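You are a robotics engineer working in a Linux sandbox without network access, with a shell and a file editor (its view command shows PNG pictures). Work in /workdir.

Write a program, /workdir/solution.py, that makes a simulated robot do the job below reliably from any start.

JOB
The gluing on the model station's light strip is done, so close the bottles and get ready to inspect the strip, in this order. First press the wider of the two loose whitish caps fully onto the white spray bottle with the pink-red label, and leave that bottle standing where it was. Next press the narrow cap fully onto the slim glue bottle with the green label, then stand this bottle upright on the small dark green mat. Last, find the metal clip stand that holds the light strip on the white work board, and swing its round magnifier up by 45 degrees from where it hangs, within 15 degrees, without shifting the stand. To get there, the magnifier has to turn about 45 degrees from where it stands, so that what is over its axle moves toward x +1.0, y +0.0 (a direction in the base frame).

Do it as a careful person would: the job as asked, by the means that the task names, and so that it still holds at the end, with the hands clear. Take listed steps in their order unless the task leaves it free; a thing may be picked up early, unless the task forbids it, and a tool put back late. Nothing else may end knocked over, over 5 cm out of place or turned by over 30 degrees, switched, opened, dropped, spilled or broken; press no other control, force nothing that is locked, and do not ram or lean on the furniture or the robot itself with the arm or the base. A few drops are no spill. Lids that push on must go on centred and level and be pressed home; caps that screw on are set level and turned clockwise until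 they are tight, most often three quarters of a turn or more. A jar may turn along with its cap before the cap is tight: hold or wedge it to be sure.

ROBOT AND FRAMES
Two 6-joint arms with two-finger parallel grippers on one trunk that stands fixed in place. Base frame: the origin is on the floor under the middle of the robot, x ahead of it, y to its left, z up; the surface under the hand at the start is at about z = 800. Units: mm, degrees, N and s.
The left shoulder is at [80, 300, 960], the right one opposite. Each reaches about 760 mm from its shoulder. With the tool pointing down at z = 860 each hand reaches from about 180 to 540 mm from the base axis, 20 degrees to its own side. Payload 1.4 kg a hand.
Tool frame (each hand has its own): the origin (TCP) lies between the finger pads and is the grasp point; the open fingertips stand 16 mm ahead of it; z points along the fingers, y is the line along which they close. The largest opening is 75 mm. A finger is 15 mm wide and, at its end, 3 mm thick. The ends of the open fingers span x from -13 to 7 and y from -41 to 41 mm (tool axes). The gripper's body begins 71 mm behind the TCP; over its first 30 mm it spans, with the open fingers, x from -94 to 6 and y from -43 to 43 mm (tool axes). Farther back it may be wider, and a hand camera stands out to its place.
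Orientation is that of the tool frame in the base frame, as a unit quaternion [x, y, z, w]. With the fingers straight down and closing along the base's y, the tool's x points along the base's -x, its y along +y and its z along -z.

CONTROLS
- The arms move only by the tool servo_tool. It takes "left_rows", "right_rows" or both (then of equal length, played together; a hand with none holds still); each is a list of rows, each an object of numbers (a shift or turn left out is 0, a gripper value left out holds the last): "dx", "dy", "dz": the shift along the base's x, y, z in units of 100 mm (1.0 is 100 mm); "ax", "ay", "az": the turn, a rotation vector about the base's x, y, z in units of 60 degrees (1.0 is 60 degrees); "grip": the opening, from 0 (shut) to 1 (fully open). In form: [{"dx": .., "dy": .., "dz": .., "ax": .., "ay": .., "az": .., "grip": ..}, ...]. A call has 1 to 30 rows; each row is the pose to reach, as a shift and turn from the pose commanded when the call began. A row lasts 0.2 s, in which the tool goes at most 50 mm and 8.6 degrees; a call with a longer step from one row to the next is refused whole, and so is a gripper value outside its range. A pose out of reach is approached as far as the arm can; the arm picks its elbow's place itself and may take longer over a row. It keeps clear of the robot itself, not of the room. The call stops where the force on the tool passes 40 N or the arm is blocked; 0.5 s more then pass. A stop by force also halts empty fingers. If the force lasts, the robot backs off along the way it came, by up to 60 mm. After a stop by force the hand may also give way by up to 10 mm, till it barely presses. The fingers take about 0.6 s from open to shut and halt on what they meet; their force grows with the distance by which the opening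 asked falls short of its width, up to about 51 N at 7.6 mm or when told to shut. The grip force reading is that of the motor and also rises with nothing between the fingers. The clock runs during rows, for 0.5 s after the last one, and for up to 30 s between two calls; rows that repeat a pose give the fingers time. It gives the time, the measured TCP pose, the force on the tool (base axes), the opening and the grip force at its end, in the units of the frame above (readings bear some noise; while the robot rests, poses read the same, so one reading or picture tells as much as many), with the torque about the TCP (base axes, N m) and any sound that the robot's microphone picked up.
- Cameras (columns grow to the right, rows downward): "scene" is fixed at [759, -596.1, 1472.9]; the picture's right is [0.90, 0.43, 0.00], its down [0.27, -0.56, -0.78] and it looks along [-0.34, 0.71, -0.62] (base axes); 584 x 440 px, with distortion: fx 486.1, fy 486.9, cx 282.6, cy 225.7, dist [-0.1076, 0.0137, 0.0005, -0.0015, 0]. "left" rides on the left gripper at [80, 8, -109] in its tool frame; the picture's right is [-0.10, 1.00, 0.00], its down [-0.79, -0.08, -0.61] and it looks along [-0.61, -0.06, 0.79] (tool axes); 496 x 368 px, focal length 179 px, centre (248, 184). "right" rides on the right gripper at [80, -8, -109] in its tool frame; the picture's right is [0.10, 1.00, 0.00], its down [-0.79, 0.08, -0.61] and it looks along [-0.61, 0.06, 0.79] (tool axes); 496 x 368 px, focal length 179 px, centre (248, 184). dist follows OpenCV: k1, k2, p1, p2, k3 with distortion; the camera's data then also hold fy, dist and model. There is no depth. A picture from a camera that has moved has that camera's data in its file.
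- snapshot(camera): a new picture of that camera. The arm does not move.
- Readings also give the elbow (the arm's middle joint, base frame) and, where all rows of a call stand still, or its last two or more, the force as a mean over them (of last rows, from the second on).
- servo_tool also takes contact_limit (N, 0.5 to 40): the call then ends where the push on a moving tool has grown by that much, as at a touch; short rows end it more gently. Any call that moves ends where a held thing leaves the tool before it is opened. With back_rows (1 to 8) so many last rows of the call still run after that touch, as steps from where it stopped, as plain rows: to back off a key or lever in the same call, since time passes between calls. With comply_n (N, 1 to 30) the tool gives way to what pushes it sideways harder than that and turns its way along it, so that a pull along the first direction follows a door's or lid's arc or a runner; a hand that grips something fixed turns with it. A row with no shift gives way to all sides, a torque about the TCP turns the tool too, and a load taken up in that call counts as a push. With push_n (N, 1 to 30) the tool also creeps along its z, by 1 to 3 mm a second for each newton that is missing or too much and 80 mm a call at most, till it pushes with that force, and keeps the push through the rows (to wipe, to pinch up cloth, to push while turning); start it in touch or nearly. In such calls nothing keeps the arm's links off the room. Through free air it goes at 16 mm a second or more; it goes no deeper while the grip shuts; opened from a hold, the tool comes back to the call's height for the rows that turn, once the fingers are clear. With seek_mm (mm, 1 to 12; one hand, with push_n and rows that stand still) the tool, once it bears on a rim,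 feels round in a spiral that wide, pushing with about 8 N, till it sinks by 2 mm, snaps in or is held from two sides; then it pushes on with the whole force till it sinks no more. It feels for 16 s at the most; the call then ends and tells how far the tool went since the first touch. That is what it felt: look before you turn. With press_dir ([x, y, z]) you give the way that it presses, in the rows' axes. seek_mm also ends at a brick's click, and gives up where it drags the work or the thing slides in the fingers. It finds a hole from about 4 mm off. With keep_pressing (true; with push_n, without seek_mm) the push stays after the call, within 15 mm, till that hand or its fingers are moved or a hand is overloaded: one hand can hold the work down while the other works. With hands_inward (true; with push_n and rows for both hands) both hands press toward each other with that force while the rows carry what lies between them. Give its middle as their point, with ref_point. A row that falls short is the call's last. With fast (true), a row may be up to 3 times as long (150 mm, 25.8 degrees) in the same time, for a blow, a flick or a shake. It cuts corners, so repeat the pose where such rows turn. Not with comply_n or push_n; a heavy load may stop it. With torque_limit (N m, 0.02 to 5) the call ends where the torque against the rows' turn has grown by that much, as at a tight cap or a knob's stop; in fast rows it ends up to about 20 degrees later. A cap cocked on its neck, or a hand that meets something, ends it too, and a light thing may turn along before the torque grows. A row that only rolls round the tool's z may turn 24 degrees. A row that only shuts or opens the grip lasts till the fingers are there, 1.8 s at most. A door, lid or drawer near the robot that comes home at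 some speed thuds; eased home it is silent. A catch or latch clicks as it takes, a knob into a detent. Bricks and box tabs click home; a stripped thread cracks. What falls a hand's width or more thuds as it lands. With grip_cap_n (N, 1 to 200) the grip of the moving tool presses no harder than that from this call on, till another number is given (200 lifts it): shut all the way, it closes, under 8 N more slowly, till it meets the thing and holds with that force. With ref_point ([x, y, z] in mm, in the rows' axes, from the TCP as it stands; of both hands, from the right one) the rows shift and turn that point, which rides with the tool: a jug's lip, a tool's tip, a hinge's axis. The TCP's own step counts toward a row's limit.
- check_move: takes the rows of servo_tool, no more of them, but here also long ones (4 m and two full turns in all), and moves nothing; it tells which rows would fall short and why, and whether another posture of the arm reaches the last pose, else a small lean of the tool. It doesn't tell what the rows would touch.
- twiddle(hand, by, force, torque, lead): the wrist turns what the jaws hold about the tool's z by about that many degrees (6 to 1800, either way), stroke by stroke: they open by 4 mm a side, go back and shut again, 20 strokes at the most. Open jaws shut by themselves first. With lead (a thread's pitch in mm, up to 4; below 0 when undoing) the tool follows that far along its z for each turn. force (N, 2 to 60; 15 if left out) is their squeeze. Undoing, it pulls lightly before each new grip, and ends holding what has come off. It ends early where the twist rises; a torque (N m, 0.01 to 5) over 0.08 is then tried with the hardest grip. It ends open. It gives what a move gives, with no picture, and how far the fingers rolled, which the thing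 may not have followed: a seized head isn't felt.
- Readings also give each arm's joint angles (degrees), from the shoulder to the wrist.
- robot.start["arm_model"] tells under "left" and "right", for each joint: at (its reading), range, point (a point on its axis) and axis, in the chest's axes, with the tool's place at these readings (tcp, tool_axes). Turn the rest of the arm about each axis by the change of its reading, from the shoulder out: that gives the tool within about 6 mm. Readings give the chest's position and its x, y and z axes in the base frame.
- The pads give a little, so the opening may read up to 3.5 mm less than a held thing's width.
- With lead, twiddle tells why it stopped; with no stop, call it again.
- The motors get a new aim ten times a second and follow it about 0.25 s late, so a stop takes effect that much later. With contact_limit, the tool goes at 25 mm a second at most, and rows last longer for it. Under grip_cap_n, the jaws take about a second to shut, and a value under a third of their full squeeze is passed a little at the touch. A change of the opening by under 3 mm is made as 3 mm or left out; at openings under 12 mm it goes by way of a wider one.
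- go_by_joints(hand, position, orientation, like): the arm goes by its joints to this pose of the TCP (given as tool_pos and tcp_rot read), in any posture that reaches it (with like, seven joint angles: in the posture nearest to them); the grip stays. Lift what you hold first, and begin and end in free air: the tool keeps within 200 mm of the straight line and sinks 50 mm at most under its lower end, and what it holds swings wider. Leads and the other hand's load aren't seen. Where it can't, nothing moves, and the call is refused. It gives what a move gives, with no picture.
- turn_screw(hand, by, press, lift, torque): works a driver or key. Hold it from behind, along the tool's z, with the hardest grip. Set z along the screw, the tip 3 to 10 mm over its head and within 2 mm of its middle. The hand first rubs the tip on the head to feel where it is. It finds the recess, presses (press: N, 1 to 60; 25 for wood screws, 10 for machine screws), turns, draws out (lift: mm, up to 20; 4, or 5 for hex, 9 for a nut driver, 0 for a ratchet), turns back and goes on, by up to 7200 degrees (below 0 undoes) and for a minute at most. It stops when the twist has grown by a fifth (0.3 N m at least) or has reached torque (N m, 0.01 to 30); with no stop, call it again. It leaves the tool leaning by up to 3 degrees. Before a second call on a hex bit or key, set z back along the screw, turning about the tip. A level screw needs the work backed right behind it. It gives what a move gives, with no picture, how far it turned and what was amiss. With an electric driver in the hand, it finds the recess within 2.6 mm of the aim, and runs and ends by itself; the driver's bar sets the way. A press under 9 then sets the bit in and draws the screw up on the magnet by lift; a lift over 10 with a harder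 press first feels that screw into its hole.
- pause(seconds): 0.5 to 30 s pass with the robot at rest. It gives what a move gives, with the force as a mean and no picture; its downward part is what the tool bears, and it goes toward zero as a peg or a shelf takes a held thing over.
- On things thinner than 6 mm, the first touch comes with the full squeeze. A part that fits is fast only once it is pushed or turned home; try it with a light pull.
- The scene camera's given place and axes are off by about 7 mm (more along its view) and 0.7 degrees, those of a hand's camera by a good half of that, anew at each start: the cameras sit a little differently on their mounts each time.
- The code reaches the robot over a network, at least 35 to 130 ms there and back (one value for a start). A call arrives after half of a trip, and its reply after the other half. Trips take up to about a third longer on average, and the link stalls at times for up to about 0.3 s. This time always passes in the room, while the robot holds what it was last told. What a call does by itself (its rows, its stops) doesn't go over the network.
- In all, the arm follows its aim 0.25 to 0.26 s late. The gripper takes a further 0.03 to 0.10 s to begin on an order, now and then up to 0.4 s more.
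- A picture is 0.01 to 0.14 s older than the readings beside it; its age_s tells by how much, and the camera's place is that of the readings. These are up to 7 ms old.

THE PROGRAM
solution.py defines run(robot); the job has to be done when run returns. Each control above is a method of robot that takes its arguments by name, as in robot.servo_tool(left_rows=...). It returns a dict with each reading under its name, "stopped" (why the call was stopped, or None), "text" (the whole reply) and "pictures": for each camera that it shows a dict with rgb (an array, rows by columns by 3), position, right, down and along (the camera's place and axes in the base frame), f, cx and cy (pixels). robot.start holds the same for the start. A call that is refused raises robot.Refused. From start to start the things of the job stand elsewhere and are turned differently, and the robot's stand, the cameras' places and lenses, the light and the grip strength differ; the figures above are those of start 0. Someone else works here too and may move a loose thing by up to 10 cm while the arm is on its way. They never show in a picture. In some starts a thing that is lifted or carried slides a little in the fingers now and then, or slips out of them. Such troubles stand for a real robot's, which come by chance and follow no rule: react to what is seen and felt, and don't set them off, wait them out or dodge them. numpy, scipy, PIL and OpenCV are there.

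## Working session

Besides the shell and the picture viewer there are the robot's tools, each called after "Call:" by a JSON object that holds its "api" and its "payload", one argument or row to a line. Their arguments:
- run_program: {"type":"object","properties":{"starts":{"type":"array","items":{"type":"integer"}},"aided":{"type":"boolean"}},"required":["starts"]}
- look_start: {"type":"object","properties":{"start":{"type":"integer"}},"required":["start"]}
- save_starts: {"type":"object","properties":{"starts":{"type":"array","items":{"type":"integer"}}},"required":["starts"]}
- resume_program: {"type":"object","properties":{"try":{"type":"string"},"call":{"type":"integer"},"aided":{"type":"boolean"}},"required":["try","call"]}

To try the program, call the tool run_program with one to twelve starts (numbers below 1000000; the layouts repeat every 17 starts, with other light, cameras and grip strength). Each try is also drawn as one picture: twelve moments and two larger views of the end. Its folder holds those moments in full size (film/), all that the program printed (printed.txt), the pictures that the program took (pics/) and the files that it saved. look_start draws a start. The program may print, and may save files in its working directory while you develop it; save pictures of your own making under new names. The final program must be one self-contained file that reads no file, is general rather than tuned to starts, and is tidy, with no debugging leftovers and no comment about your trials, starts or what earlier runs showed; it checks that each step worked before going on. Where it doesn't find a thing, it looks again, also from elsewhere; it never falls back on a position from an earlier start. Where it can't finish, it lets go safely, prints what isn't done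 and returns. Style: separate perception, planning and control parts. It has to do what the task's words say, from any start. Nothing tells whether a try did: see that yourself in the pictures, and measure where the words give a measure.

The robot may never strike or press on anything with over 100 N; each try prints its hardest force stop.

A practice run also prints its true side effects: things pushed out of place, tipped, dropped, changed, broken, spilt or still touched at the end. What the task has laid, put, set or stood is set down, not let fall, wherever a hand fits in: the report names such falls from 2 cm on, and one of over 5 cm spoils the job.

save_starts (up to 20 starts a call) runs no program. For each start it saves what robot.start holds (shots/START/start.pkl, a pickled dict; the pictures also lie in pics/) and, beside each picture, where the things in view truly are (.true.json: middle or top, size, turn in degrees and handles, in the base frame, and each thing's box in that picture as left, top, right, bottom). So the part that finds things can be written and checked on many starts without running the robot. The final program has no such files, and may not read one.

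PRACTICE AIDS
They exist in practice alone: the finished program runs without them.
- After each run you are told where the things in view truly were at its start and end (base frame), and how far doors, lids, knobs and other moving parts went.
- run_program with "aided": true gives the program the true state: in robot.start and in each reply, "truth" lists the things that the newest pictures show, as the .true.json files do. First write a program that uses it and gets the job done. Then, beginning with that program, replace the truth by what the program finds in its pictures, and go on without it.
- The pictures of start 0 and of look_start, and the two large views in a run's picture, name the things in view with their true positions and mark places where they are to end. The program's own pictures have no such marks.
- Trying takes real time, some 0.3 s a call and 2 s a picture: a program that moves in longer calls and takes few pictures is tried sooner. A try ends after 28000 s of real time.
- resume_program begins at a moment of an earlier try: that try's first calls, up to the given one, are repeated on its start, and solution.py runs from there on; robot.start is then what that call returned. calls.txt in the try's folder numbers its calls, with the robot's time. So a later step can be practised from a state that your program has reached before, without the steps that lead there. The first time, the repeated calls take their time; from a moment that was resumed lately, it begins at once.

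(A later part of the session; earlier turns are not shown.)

Call:
{"api": "run_program", "payload": {
  "starts": [400,401,402,403,404,405,406,407,408]
}}

```text
start 400: the program ran to its end; ended at 282 s after 193 calls; force stops 0; side effects: none; picture: runs/037_start400/film.png
truly, at the start (base frame, mm): glue activator bottle middle [370.0, -41.0, 852.0], turned 45.0 degrees; instant glue bottle middle [396.0, 194.0, 847.0], turned 10.0 degrees; small craft mat middle [604.0, -72.0, 803.0], turned -90.0 degrees; magnifier middle [619.0, 85.0, 856.0], turned to -0.2 degrees (shut -5.0, open 95.0); glue cap middle [440.0, 180.0, 811.0], turned -90.0 degrees; spray cap middle [450.0, -160.0, 814.0], turned -90.0 degrees; notched model roof middle [620.0, 350.0, 810.0], turned -84.0 degrees; activator spray button middle [370.0, -41.0, 915.0], slid to -0.0 (shut 0.0, open 5.0); model entrance steps middle [580.0, 510.0, 806.0], turned -86.0 degrees; spare clamp pin middle [679.0, 169.0, 851.0], turned to -0.0 degrees (shut -50.0, open 50.0); spare-clamp wing nut middle [689.0, 169.0, 863.0], turned to -0.0 degrees (shut -180.0, open 90.0); green circuit board middle [675.0, 452.0, 801.0], turned -98.0 degrees; pliers handle middle [694.0, -164.0, 828.0], turned to 34.0 degrees (shut 0.0, open 50.0); magnifier wing nut middle [675.0, 81.0, 886.0], turned to 0.0 degrees (shut -180.0, open 90.0); long-nose pliers middle [732.0, -171.0, 828.0], turned 63.0 degrees; stand cross bar middle [700.0, 97.0, 876.0], turned to -0.0 degrees (shut -60.0, open 60.0)
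truly, at the end (base frame, mm): glue activator bottle middle [370.0, -41.0, 852.0], turned 45.0 degrees; instant glue bottle middle [601.0, -82.0, 851.0], turned -24.0 degrees; small craft mat middle [604.0, -72.0, 803.0], turned -90.0 degrees; magnifier middle [620.0, 82.0, 907.0], turned to 41.4 degrees (shut -5.0, open 95.0); model entrance steps middle [580.0, 510.0, 806.0], turned -86.0 degrees; notched model roof middle [620.0, 350.0, 810.0], turned -84.0 degrees; spray cap middle [370.0, -41.0, 912.0], turned -74.0 degrees; model wall panel middle [460.0, -700.0, 801.0], turned -90.0 degrees; green circuit board middle [675.0, 452.0, 801.0], turned -98.0 degrees; sponge middle [340.0, -780.0, 816.0]; glue cap middle [601.0, -82.0, 892.0], turned -165.0 degrees
truly, parts that move: magnifier turns from -5 (shut) to 95 (open) degrees: -0.2 at the start, -0.2 to 41.5 on the way, 41.4 at the end; activator spray button slides from 0 (shut) to 5 (open) mm: -0 at the start, -0 to -0 on the way, -0 at the end; spare clamp pin turns from -50 (shut) to 50 (open) degrees: -0 at the start, -0 to -0 on the way, -0 at the end; spare-clamp wing nut turns from -180 (shut) to 90 (open) degrees: -0 at the start, -0 to -0 on the way, -0 at the end; pliers handle turns from 0 (shut) to 50 (open) degrees: 34 at the start, 34 to 34 on the way, 34 at the end; magnifier wing nut turns from -180 (shut) to 90 (open) degrees: 0 at the start, 0 to 0 on the way, 0 at the end; stand cross bar turns from -60 (shut) to 60 (open) degrees: -0 at the start, -0 to -0 on the way, -0 at the end; clip wing nut turns from -180 (shut) to 90 (open) degrees: 0 at the start, 0 to 0 on the way, 0 at the end
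All done.

start 401: the program ran to its end; ended at 304 s after 212 calls; force stops 0; side effects: none; picture: runs/037_start401/film.png
truly, at the start (base frame, mm): glue activator bottle middle [416.0, 60.0, 852.0], turned 5.0 degrees; instant glue bottle middle [344.0, 225.0, 847.0], turned -177.0 degrees; small craft mat middle [554.0, -72.0, 803.0], turned -90.0 degrees; magnifier middle [569.0, 85.0, 856.0], turned to -0.2 degrees (shut -5.0, open 95.0); glue cap middle [390.0, 180.0, 811.0], turned -90.0 degrees; spray cap middle [400.0, -160.0, 814.0], turned -90.0 degrees; notched model roof middle [570.0, 350.0, 810.0], turned -84.0 degrees; activator spray button middle [416.0, 60.0, 915.0], slid to -0.0 (shut 0.0, open 5.0); model entrance steps middle [530.0, 510.0, 806.0], turned -86.0 degrees; green circuit board middle [625.0, 452.0, 801.0], turned -98.0 degrees; pliers handle middle [644.0, -164.0, 828.0], turned to 34.0 degrees (shut 0.0, open 50.0); long-nose pliers middle [682.0, -171.0, 828.0], turned 63.0 degrees; magnifier wing nut middle [625.0, 81.0, 886.0], turned to 0.0 degrees (shut -180.0, open 90.0); stand cross bar middle [650.0, 97.0, 876.0], turned to -0.0 degrees (shut -60.0, open 60.0); helping-hands stand middle [650.0, 86.0, 851.0], turned -91.0 degrees; yellow strip lead middle [665.0, -101.0, 881.0]
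truly, at the end (base frame, mm): glue activator bottle middle [416.0, 60.0, 852.0], turned 5.0 degrees; instant glue bottle middle [546.0, -71.0, 851.0], turned 172.0 degrees; small craft mat middle [554.0, -72.0, 803.0], turned -90.0 degrees; magnifier middle [572.0, 82.0, 911.0], turned to 44.3 degrees (shut -5.0, open 95.0); model entrance steps middle [530.0, 510.0, 806.0], turned -86.0 degrees; notched model roof middle [570.0, 350.0, 810.0], turned -84.0 degrees; activator spray button middle [416.0, 60.0, 915.0], slid to -0.0 (shut 0.0, open 5.0); spray cap middle [416.0, 60.0, 912.0], turned -68.0 degrees; green circuit board middle [625.0, 452.0, 801.0], turned -98.0 degrees; model wall panel middle [410.0, -700.0, 801.0], turned -90.0 degrees; soldering iron middle [702.0, 535.0, 842.0], turned -90.0 degrees; spare clamp pin middle [626.0, 169.0, 851.0], turned to -0.0 degrees (shut -50.0, open 50.0); spare-clamp wing nut middle [637.0, 169.0, 863.0], turned to 0.0 degrees (shut -180.0, open 90.0); glue cap middle [546.0, -71.0, 892.0], turned -163.0 degrees; sponge middle [290.0, -780.0, 816.0]; solder reel middle [701.0, 441.0, 815.0], turned -70.0 degrees
truly, parts that move: magnifier turns from -5 (shut) to 95 (open) degrees: -0.2 at the start, -0.3 to 44.4 on the way, 44.3 at the end; activator spray button slides from 0 (shut) to 5 (open) mm: -0 at the start, -0 to -0 on the way, -0 at the end; pliers handle turns from 0 (shut) to 50 (open) degrees: 34 at the start, 34 to 34 on the way, 34 at the end; magnifier wing nut turns from -180 (shut) to 90 (open) degrees: 0 at the start, 0 to 0 on the way, 0 at the end; stand cross bar turns from -60 (shut) to 60 (open) degrees: -0 at the start, -0.1 to -0 on the way, -0.1 at the end; clip wing nut turns from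 -180 (shut) to 90 (open) degrees: 0 at the start, 0 to 0 on the way, 0 at the end; clip arm turns from -60 (shut) to 60 (open) degrees: -0 at the start, -0.1 to -0 on the way, -0.1 at the end; crocodile clip turns from 0 (shut) to 26 (open) degrees: -0.1 at the start, -0.1 to -0.1 on the way, -0.1 at the end
All done.

start 402: the program ran to its end; ended at 301 s after 197 calls; force stops 0; side effects: none; picture: runs/037_start402/film.png
truly, at the start (base frame, mm): glue activator bottle middle [413.0, -62.0, 852.0], turned -151.0 degrees; instant glue bottle middle [430.0, 89.0, 847.0], turned -10.0 degrees; small craft mat middle [654.0, -72.0, 803.0], turned -90.0 degrees; magnifier middle [669.0, 85.0, 856.0], turned to -0.2 degrees (shut -5.0, open 95.0); glue cap middle [490.0, 180.0, 811.0], turned -90.0 degrees; spray cap middle [500.0, -160.0, 814.0], turned -90.0 degrees; activator spray button middle [413.0, -62.0, 915.0], slid to -0.0 (shut 0.0, open 5.0); notched model roof middle [670.0, 350.0, 810.0], turned -84.0 degrees; model entrance steps middle [630.0, 510.0, 806.0], turned -86.0 degrees; spare clamp pin middle [729.0, 169.0, 851.0], turned to -0.0 degrees (shut -50.0, open 50.0); spare-clamp wing nut middle [739.0, 169.0, 863.0], turned to -0.0 degrees (shut -180.0, open 90.0); pliers handle middle [744.0, -164.0, 828.0], turned to 34.0 degrees (shut 0.0, open 50.0); magnifier wing nut middle [725.0, 81.0, 886.0], turned to 0.0 degrees (shut -180.0, open 90.0); long-nose pliers middle [782.0, -171.0, 828.0], turned 63.0 degrees; stand cross bar middle [750.0, 97.0, 876.0], turned to -0.0 degrees (shut -60.0, open 60.0); helping-hands stand middle [750.0, 86.0, 851.0], turned -91.0 degrees
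truly, at the end (base frame, mm): glue activator bottle middle [414.0, -61.0, 852.0], turned -150.0 degrees; instant glue bottle middle [657.0, -71.0, 851.0], turned -36.0 degrees; small craft mat middle [654.0, -72.0, 803.0], turned -90.0 degrees; magnifier middle [669.0, 84.0, 911.0], turned to 44.8 degrees (shut -5.0, open 95.0); spray cap middle [414.0, -61.0, 912.0], turned -78.0 degrees; model wall panel middle [510.0, -700.0, 801.0], turned -90.0 degrees; sponge middle [390.0, -780.0, 816.0]
truly, parts that move: magnifier turns from -5 (shut) to 95 (open) degrees: -0.2 at the start, -0.2 to 44.9 on the way, 44.8 at the end; activator spray button slides from 0 (shut) to 5 (open) mm: -0 at the start, -0 to -0 on the way, -0 at the end; spare clamp pin turns from -50 (shut) to 50 (open) degrees: -0 at the start, -0 to -0 on the way, -0 at the end; spare-clamp wing nut turns from -180 (shut) to 90 (open) degrees: -0 at the start, -0 to -0 on the way, 0 at the end; pliers handle turns from 0 (shut) to 50 (open) degrees: 34 at the start, 34 to 34 on the way, 34 at the end; magnifier wing nut turns from -180 (shut) to 90 (open) degrees: 0 at the start, 0 to 0 on the way, 0 at the end; stand cross bar turns from -60 (shut) to 60 (open) degrees: -0 at the start, -0.3 to -0 on the way, -0.3 at the end; bar wing nut turns from -180 (shut) to 90 (open) degrees: -0 at the start, -0 to -0 on the way, -0 at the end
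All done.

start 403: the program ran to its end; ended at 253 s after 179 calls; force stops 0; side effects: none; picture: runs/037_start403/film.png
truly, at the start (base frame, mm): glue activator bottle middle [452.0, -108.0, 852.0], turned -90.0 degrees; instant glue bottle middle [328.0, 183.0, 847.0], turned -126.0 degrees; small craft mat middle [554.0, -22.0, 803.0], turned -90.0 degrees; magnifier middle [569.0, 135.0, 856.0], turned to -0.2 degrees (shut -5.0, open 95.0); glue cap middle [390.0, 230.0, 811.0], turned -90.0 degrees; spray cap middle [400.0, -110.0, 814.0], turned -90.0 degrees; activator spray button middle [452.0, -108.0, 915.0], slid to -0.0 (shut 0.0, open 5.0); notched model roof middle [570.0, 400.0, 810.0], turned -84.0 degrees; spare-clamp wing nut middle [639.0, 219.0, 863.0], turned to -0.0 degrees (shut -180.0, open 90.0); magnifier wing nut middle [625.0, 131.0, 886.0], turned to 0.0 degrees (shut -180.0, open 90.0); stand cross bar middle [650.0, 147.0, 876.0], turned to -0.0 degrees (shut -60.0, open 60.0); helping-hands stand middle [650.0, 136.0, 851.0], turned -91.0 degrees; model entrance steps middle [530.0, 560.0, 806.0], turned -86.0 degrees; green circuit board middle [625.0, 502.0, 801.0], turned -98.0 degrees; pliers handle middle [644.0, -114.0, 828.0], turned to 34.0 degrees (shut 0.0, open 50.0); clip wing nut middle [647.0, 87.0, 895.0], turned to 0.0 degrees (shut -180.0, open 90.0)
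truly, at the end (base frame, mm): glue activator bottle middle [451.0, -109.0, 852.0], turned -90.0 degrees; instant glue bottle middle [546.0, -18.0, 851.0], turned -135.0 degrees; small craft mat middle [554.0, -22.0, 803.0], turned -90.0 degrees; magnifier middle [575.0, 131.0, 913.0], turned to 45.8 degrees (shut -5.0, open 95.0); notched model roof middle [570.0, 400.0, 810.0], turned -84.0 degrees; model entrance steps middle [530.0, 560.0, 806.0], turned -86.0 degrees; spray cap middle [451.0, -109.0, 912.0], turned -88.0 degrees; model wall panel middle [410.0, -650.0, 801.0], turned -90.0 degrees; green circuit board middle [625.0, 502.0, 801.0], turned -98.0 degrees; sponge middle [290.0, -730.0, 816.0]; spare clamp pin middle [629.0, 218.0, 851.0], turned to -0.0 degrees (shut -50.0, open 50.0); spare-clamp wing nut middle [639.0, 218.0, 863.0], turned to 0.0 degrees (shut -180.0, open 90.0); top bench cabinet drawer middle [460.0, -600.0, 671.0], slid to 0.0 (shut 0.0, open 455.0); soldering iron middle [702.0, 585.0, 842.0], turned -90.0 degrees; solder reel middle [701.0, 491.0, 815.0], turned -70.0 degrees; wire spool middle [609.0, -629.0, 815.0], turned 60.0 degrees
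truly, parts that move: magnifier turns from -5 (shut) to 95 (open) degrees: -0.2 at the start, -0.2 to 45.9 on the way, 45.8 at the end; activator spray button slides from 0 (shut) to 5 (open) mm: -0 at the start, -0 to -0 on the way, -0 at the end; spare-clamp wing nut turns from -180 (shut) to 90 (open) degrees: -0 at the start, -0 to -0 on the way, 0 at the end; magnifier wing nut turns from -180 (shut) to 90 (open) degrees: 0 at the start, 0 to 0 on the way, 0 at the end; stand cross bar turns from -60 (shut) to 60 (open) degrees: -0 at the start, -0.1 to -0 on the way, -0.1 at the end; pliers handle turns from 0 (shut) to 50 (open) degrees: 34 at the start, 34 to 34 on the way, 34 at the end; clip wing nut turns from -180 (shut) to 90 (open) degrees: 0 at the start, 0 to 0 on the way, 0 at the end; clip arm turns from -60 (shut) to 60 (open) degrees: -0 at the start, -0.1 to -0 on the way, -0.1 at the end
All done.

start 404: the program ran to its end; ended at 292 s after 199 calls; force stops 0; side effects: none; picture: runs/037_start404/film.png
truly, at the start (base frame, mm): glue activator bottle middle [392.0, 65.0, 852.0], turned 84.0 degrees; instant glue bottle middle [451.0, 268.0, 847.0], turned -167.0 degrees; small craft mat middle [604.0, -22.0, 803.0], turned -90.0 degrees; magnifier middle [619.0, 135.0, 856.0], turned to -0.2 degrees (shut -5.0, open 95.0); glue cap middle [440.0, 230.0, 811.0], turned -90.0 degrees; spray cap middle [450.0, -110.0, 814.0], turned -90.0 degrees; activator spray button middle [392.0, 65.0, 915.0], slid to -0.0 (shut 0.0, open 5.0); notched model roof middle [620.0, 400.0, 810.0], turned -84.0 degrees; magnifier wing nut middle [675.0, 131.0, 886.0], turned to 0.0 degrees (shut -180.0, open 90.0); model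 entrance steps middle [580.0, 560.0, 806.0], turned -86.0 degrees; stand cross bar middle [700.0, 147.0, 876.0], turned to -0.0 degrees (shut -60.0, open 60.0); helping-hands stand middle [700.0, 136.0, 851.0], turned -91.0 degrees; green circuit board middle [675.0, 502.0, 801.0], turned -98.0 degrees; pliers handle middle [694.0, -114.0, 828.0], turned to 34.0 degrees (shut 0.0, open 50.0); model wall panel middle [460.0, -650.0, 801.0], turned -90.0 degrees; clip wing nut middle [697.0, 87.0, 895.0], turned to 0.0 degrees (shut -180.0, open 90.0)
truly, at the end (base frame, mm): glue activator bottle middle [392.0, 65.0, 852.0], turned 84.0 degrees; instant glue bottle middle [598.0, -21.0, 851.0], turned 168.0 degrees; small craft mat middle [604.0, -22.0, 803.0], turned -90.0 degrees; magnifier middle [618.0, 135.0, 914.0], turned to 47.2 degrees (shut -5.0, open 95.0); model wall panel middle [460.0, -650.0, 801.0], turned -90.0 degrees; spray cap middle [392.0, 65.0, 912.0], turned -64.0 degrees; notched model roof middle [620.0, 400.0, 810.0], turned -84.0 degrees; model entrance steps middle [580.0, 560.0, 806.0], turned -86.0 degrees; sponge middle [340.0, -730.0, 816.0]; green circuit board middle [675.0, 502.0, 801.0], turned -98.0 degrees; spare clamp pin middle [672.0, 220.0, 851.0], turned to -0.0 degrees (shut -50.0, open 50.0); spare-clamp wing nut middle [683.0, 220.0, 863.0], turned to 0.0 degrees (shut -180.0, open 90.0); top bench cabinet drawer middle [510.0, -600.0, 671.0], slid to 0.0 (shut 0.0, open 455.0)
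truly, parts that move: magnifier turns from -5 (shut) to 95 (open) degrees: -0.2 at the start, -0.2 to 47.2 on the way, 47.2 at the end; activator spray button slides from 0 (shut) to 5 (open) mm: -0 at the start, -0 to -0 on the way, -0 at the end; magnifier wing nut turns from -180 (shut) to 90 (open) degrees: 0 at the start, 0 to 0 on the way, 0 at the end; stand cross bar turns from -60 (shut) to 60 (open) degrees: -0 at the start, -0.1 to -0 on the way, -0 at the end; pliers handle turns from 0 (shut) to 50 (open) degrees: 34 at the start, 34 to 34 on the way, 34 at the end; clip wing nut turns from -180 (shut) to 90 (open) degrees: 0 at the start, 0 to 0 on the way, 0 at the end; clip arm turns from -60 (shut) to 60 (open) degrees: -0 at the start, -0.1 to -0 on the way, -0.1 at the end; crocodile clip turns from 0 (shut) to 26 (open) degrees: -0.1 at the start, -0.1 to -0.1 on the way, -0.1 at the end
All done.

start 405: the program ran to its end; ended at 276 s after 184 calls; force stops 0; side effects: none; picture: runs/037_start405/film.png
truly, at the start (base frame, mm): glue activator bottle middle [481.0, -115.0, 852.0], turned -121.0 degrees; instant glue bottle middle [396.0, 95.0, 847.0], turned 147.0 degrees; small craft mat middle [604.0, -122.0, 803.0], turned -90.0 degrees; magnifier middle [619.0, 35.0, 856.0], turned to -0.2 degrees (shut -5.0, open 95.0); spray cap middle [450.0, -210.0, 814.0], turned -90.0 degrees; glue cap middle [440.0, 130.0, 811.0], turned -90.0 degrees; activator spray button middle [481.0, -115.0, 915.0], slid to -0.0 (shut 0.0, open 5.0); notched model roof middle [620.0, 300.0, 810.0], turned -84.0 degrees; model entrance steps middle [580.0, 460.0, 806.0], turned -86.0 degrees; pliers handle middle [694.0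, -214.0, 828.0], turned to 34.0 degrees (shut 0.0, open 50.0); spare clamp pin middle [679.0, 119.0, 851.0], turned to -0.0 degrees (shut -50.0, open 50.0); spare-clamp wing nut middle [689.0, 119.0, 863.0], turned to -0.0 degrees (shut -180.0, open 90.0); long-nose pliers middle [732.0, -221.0, 828.0], turned 63.0 degrees; yellow strip lead middle [715.0, -151.0, 881.0]; solder reel middle [751.0, 391.0, 815.0], turned -70.0 degrees; blue strip lead middle [704.0, -88.0, 846.0]
truly, at the end (base frame, mm): glue activator bottle middle [482.0, -114.0, 852.0], turned -121.0 degrees; instant glue bottle middle [607.0, -126.0, 851.0], turned 128.0 degrees; small craft mat middle [604.0, -122.0, 803.0], turned -90.0 degrees; magnifier middle [622.0, 31.0, 915.0], turned to 47.7 degrees (shut -5.0, open 95.0); spray cap middle [482.0, -114.0, 912.0], turned -80.0 degrees; notched model roof middle [620.0, 300.0, 810.0], turned -84.0 degrees; model wall panel middle [460.0, -750.0, 801.0], turned -90.0 degrees; glue cap middle [607.0, -126.0, 892.0], turned -95.0 degrees
truly, parts that move: magnifier turns from -5 (shut) to 95 (open) degrees: -0.2 at the start, -0.2 to 47.7 on the way, 47.7 at the end; activator spray button slides from 0 (shut) to 5 (open) mm: -0 at the start, -0 to -0 on the way, -0 at the end; pliers handle turns from 0 (shut) to 50 (open) degrees: 34 at the start, 34 to 34 on the way, 34 at the end; spare clamp pin turns from -50 (shut) to 50 (open) degrees: -0 at the start, -0 to -0 on the way, -0 at the end; spare-clamp wing nut turns from -180 (shut) to 90 (open) degrees: -0 at the start, -0 to -0 on the way, -0 at the end; clip wing nut turns from -180 (shut) to 90 (open) degrees: 0 at the start, 0 to 0 on the way, 0 at the end; clip arm turns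 from -60 (shut) to 60 (open) degrees: -0 at the start, -0.1 to -0 on the way, -0.1 at the end; magnifier wing nut turns from -180 (shut) to 90 (open) degrees: 0 at the start, 0 to 0 on the way, 0 at the end
All done.

start 406: the program ran to its end; ended at 301 s after 194 calls; force stops 0; side effects: none; picture: runs/037_start406/film.png
truly, at the start (base frame, mm): glue activator bottle middle [403.0, -72.0, 852.0], turned 143.0 degrees; instant glue bottle middle [483.0, 129.0, 847.0], turned -21.0 degrees; small craft mat middle [654.0, -72.0, 803.0], turned -90.0 degrees; magnifier middle [669.0, 85.0, 856.0], turned to -0.2 degrees (shut -5.0, open 95.0); glue cap middle [490.0, 180.0, 811.0], turned -90.0 degrees; spray cap middle [500.0, -160.0, 814.0], turned -90.0 degrees; activator spray button middle [403.0, -72.0, 915.0], slid to -0.0 (shut 0.0, open 5.0); notched model roof middle [670.0, 350.0, 810.0], turned -84.0 degrees; model entrance steps middle [630.0, 510.0, 806.0], turned -86.0 degrees; spare clamp pin middle [729.0, 169.0, 851.0], turned to -0.0 degrees (shut -50.0, open 50.0); spare-clamp wing nut middle [739.0, 169.0, 863.0], turned to -0.0 degrees (shut -180.0, open 90.0); pliers handle middle [744.0, -164.0, 828.0], turned to 34.0 degrees (shut 0.0, open 50.0); magnifier wing nut middle [725.0, 81.0, 886.0], turned to 0.0 degrees (shut -180.0, open 90.0); long-nose pliers middle [782.0, -171.0, 828.0], turned 63.0 degrees; stand cross bar middle [750.0, 97.0, 876.0], turned to -0.0 degrees (shut -60.0, open 60.0); helping-hands stand middle [750.0, 86.0, 851.0], turned -91.0 degrees
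truly, at the end (base frame, mm): glue activator bottle middle [403.0, -72.0, 852.0], turned 142.0 degrees; instant glue bottle middle [646.0, -79.0, 851.0], turned -46.0 degrees; small craft mat middle [654.0, -72.0, 803.0], turned -90.0 degrees; magnifier middle [669.0, 82.0, 909.0], turned to 42.8 degrees (shut -5.0, open 95.0); spray cap middle [403.0, -72.0, 912.0], turned -75.0 degrees; model wall panel middle [510.0, -700.0, 801.0], turned -90.0 degrees; notched model roof middle [670.0, 350.0, 810.0], turned -84.0 degrees; sponge middle [390.0, -780.0, 816.0]
truly, parts that move: magnifier turns from -5 (shut) to 95 (open) degrees: -0.2 at the start, -0.3 to 42.8 on the way, 42.8 at the end; activator spray button slides from 0 (shut) to 5 (open) mm: -0 at the start, -0 to -0 on the way, -0 at the end; spare clamp pin turns from -50 (shut) to 50 (open) degrees: -0 at the start, -0 to -0 on the way, -0 at the end; spare-clamp wing nut turns from -180 (shut) to 90 (open) degrees: -0 at the start, -0 to -0 on the way, -0 at the end; pliers handle turns from 0 (shut) to 50 (open) degrees: 34 at the start, 34 to 34 on the way, 34 at the end; magnifier wing nut turns from -180 (shut) to 90 (open) degrees: 0 at the start, 0 to 0 on the way, 0 at the end; stand cross bar turns from -60 (shut) to 60 (open) degrees: -0 at the start, -0.1 to -0 on the way, -0.1 at the end; bar wing nut turns from -180 (shut) to 90 (open) degrees: -0 at the start, -0 to -0 on the way, -0 at the end
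All done.

start 407: the program ran to its end; ended at 348 s after 229 calls; force stops 0; side effects: none; picture: runs/037_start407/film.png
truly, at the start (base frame, mm): glue activator bottle middle [477.0, -102.0, 852.0], turned 152.0 degrees; instant glue bottle middle [527.0, 192.0, 847.0], turned 13.0 degrees; small craft mat middle [654.0, -122.0, 803.0], turned -90.0 degrees; magnifier middle [669.0, 35.0, 856.0], turned to -0.2 degrees (shut -5.0, open 95.0); spray cap middle [500.0, -210.0, 814.0], turned -90.0 degrees; glue cap middle [490.0, 130.0, 811.0], turned -90.0 degrees; activator spray button middle [477.0, -102.0, 915.0], slid to -0.0 (shut 0.0, open 5.0); notched model roof middle [670.0, 300.0, 810.0], turned -84.0 degrees; model entrance steps middle [630.0, 460.0, 806.0], turned -86.0 degrees; green circuit board middle [725.0, 402.0, 801.0], turned -98.0 degrees; pliers handle middle [744.0, -214.0, 828.0], turned to 34.0 degrees (shut 0.0, open 50.0); spare-clamp wing nut middle [739.0, 119.0, 863.0], turned to -0.0 degrees (shut -180.0, open 90.0); long-nose pliers middle [782.0, -221.0, 828.0], turned 63.0 degrees; yellow strip lead middle [765.0, -151.0, 881.0]; blue strip lead middle [754.0, -88.0, 846.0]; solder reel middle [801.0, 391.0, 815.0], turned -70.0 degrees
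truly, at the end (base frame, mm): glue activator bottle middle [478.0, -102.0, 852.0], turned 152.0 degrees; instant glue bottle middle [656.0, -118.0, 851.0], turned -13.0 degrees; small craft mat middle [654.0, -122.0, 803.0], turned -90.0 degrees; magnifier middle [669.0, 32.0, 916.0], turned to 48.7 degrees (shut -5.0, open 95.0); spray cap middle [478.0, -102.0, 912.0], turned -77.0 degrees; model entrance steps middle [630.0, 460.0, 806.0], turned -86.0 degrees; notched model roof middle [670.0, 300.0, 810.0], turned -84.0 degrees
truly, parts that move: magnifier turns from -5 (shut) to 95 (open) degrees: -0.2 at the start, -0.2 to 48.7 on the way, 48.7 at the end; activator spray button slides from 0 (shut) to 5 (open) mm: -0 at the start, -0 to -0 on the way, -0 at the end; pliers handle turns from 0 (shut) to 50 (open) degrees: 34 at the start, 34 to 34 on the way, 34 at the end; spare-clamp wing nut turns from -180 (shut) to 90 (open) degrees: -0 at the start, -0 to -0 on the way, 0 at the end; magnifier wing nut turns from -180 (shut) to 90 (open) degrees: 0 at the start, 0 to 0 on the way, 0 at the end; stand cross bar turns from -60 (shut) to 60 (open) degrees: -0 at the start, -0.2 to -0 on the way, -0.1 at the end; clip arm turns from -60 (shut) to 60 (open) degrees: -0 at the start, -0.1 to -0 on the way, -0.1 at the end; spare clamp pin turns from -50 (shut) to 50 (open) degrees: -0 at the start, -0 to -0 on the way, -0 at the end
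While trying to stand the glue bottle on the mat: the right hand cannot carry the glue bottle.
All done.

start 408: the program ran to its end; ended at 283 s after 198 calls; force stops 0; side effects: none; picture: runs/037_start408/film.png
truly, at the start (base frame, mm): glue activator bottle middle [414.0, -14.0, 852.0], turned -167.0 degrees; instant glue bottle middle [475.0, 125.0, 847.0], turned 54.0 degrees; small craft mat middle [654.0, -22.0, 803.0], turned -90.0 degrees; magnifier middle [669.0, 135.0, 856.0], turned to -0.2 degrees (shut -5.0, open 95.0); glue cap middle [490.0, 230.0, 811.0], turned -90.0 degrees; spray cap middle [500.0, -110.0, 814.0], turned -90.0 degrees; activator spray button middle [414.0, -14.0, 915.0], slid to -0.0 (shut 0.0, open 5.0); notched model roof middle [670.0, 400.0, 810.0], turned -84.0 degrees; spare-clamp wing nut middle [739.0, 219.0, 863.0], turned to -0.0 degrees (shut -180.0, open 90.0); model entrance steps middle [630.0, 560.0, 806.0], turned -86.0 degrees; magnifier wing nut middle [725.0, 131.0, 886.0], turned to 0.0 degrees (shut -180.0, open 90.0); model wall panel middle [510.0, -650.0, 801.0], turned -90.0 degrees; stand cross bar middle [750.0, 147.0, 876.0], turned to -0.0 degrees (shut -60.0, open 60.0); helping-hands stand middle [750.0, 136.0, 851.0], turned -91.0 degrees; green circuit board middle [725.0, 502.0, 801.0], turned -98.0 degrees; pliers handle middle [744.0, -114.0, 828.0], turned to 34.0 degrees (shut 0.0, open 50.0)
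truly, at the end (base frame, mm): glue activator bottle middle [414.0, -14.0, 852.0], turned -167.0 degrees; instant glue bottle middle [638.0, -25.0, 851.0], turned 47.0 degrees; small craft mat middle [654.0, -22.0, 803.0], turned -90.0 degrees; magnifier middle [671.0, 132.0, 913.0], turned to 46.0 degrees (shut -5.0, open 95.0); model wall panel middle [510.0, -650.0, 801.0], turned -90.0 degrees; sponge middle [390.0, -730.0, 816.0]; notched model roof middle [670.0, 400.0, 810.0], turned -84.0 degrees; spray cap middle [414.0, -14.0, 912.0], turned -74.0 degrees; model entrance steps middle [630.0, 560.0, 806.0], turned -86.0 degrees
truly, parts that move: magnifier turns from -5 (shut) to 95 (open) degrees: -0.2 at the start, -0.2 to 46 on the way, 46 at the end; activator spray button slides from 0 (shut) to 5 (open) mm: -0 at the start, -0 to -0 on the way, -0 at the end; spare-clamp wing nut turns from -180 (shut) to 90 (open) degrees: -0 at the start, -0 to -0 on the way, 0 at the end; magnifier wing nut turns from -180 (shut) to 90 (open) degrees: 0 at the start, 0 to 0 on the way, 0 at the end; stand cross bar turns from -60 (shut) to 60 (open) degrees: -0 at the start, -0 to -0 on the way, -0 at the end; pliers handle turns from 0 (shut) to 50 (open) degrees: 34 at the start, 34 to 34 on the way, 34 at the end; clip arm turns from -60 (shut) to 60 (open) degrees: -0 at the start, -0.1 to -0 on the way, -0.1 at the end; spare clamp pin turns from -50 (shut) to 50 (open) degrees: -0 at the start, -0 to -0 on the way, -0 at the end
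All done.
```

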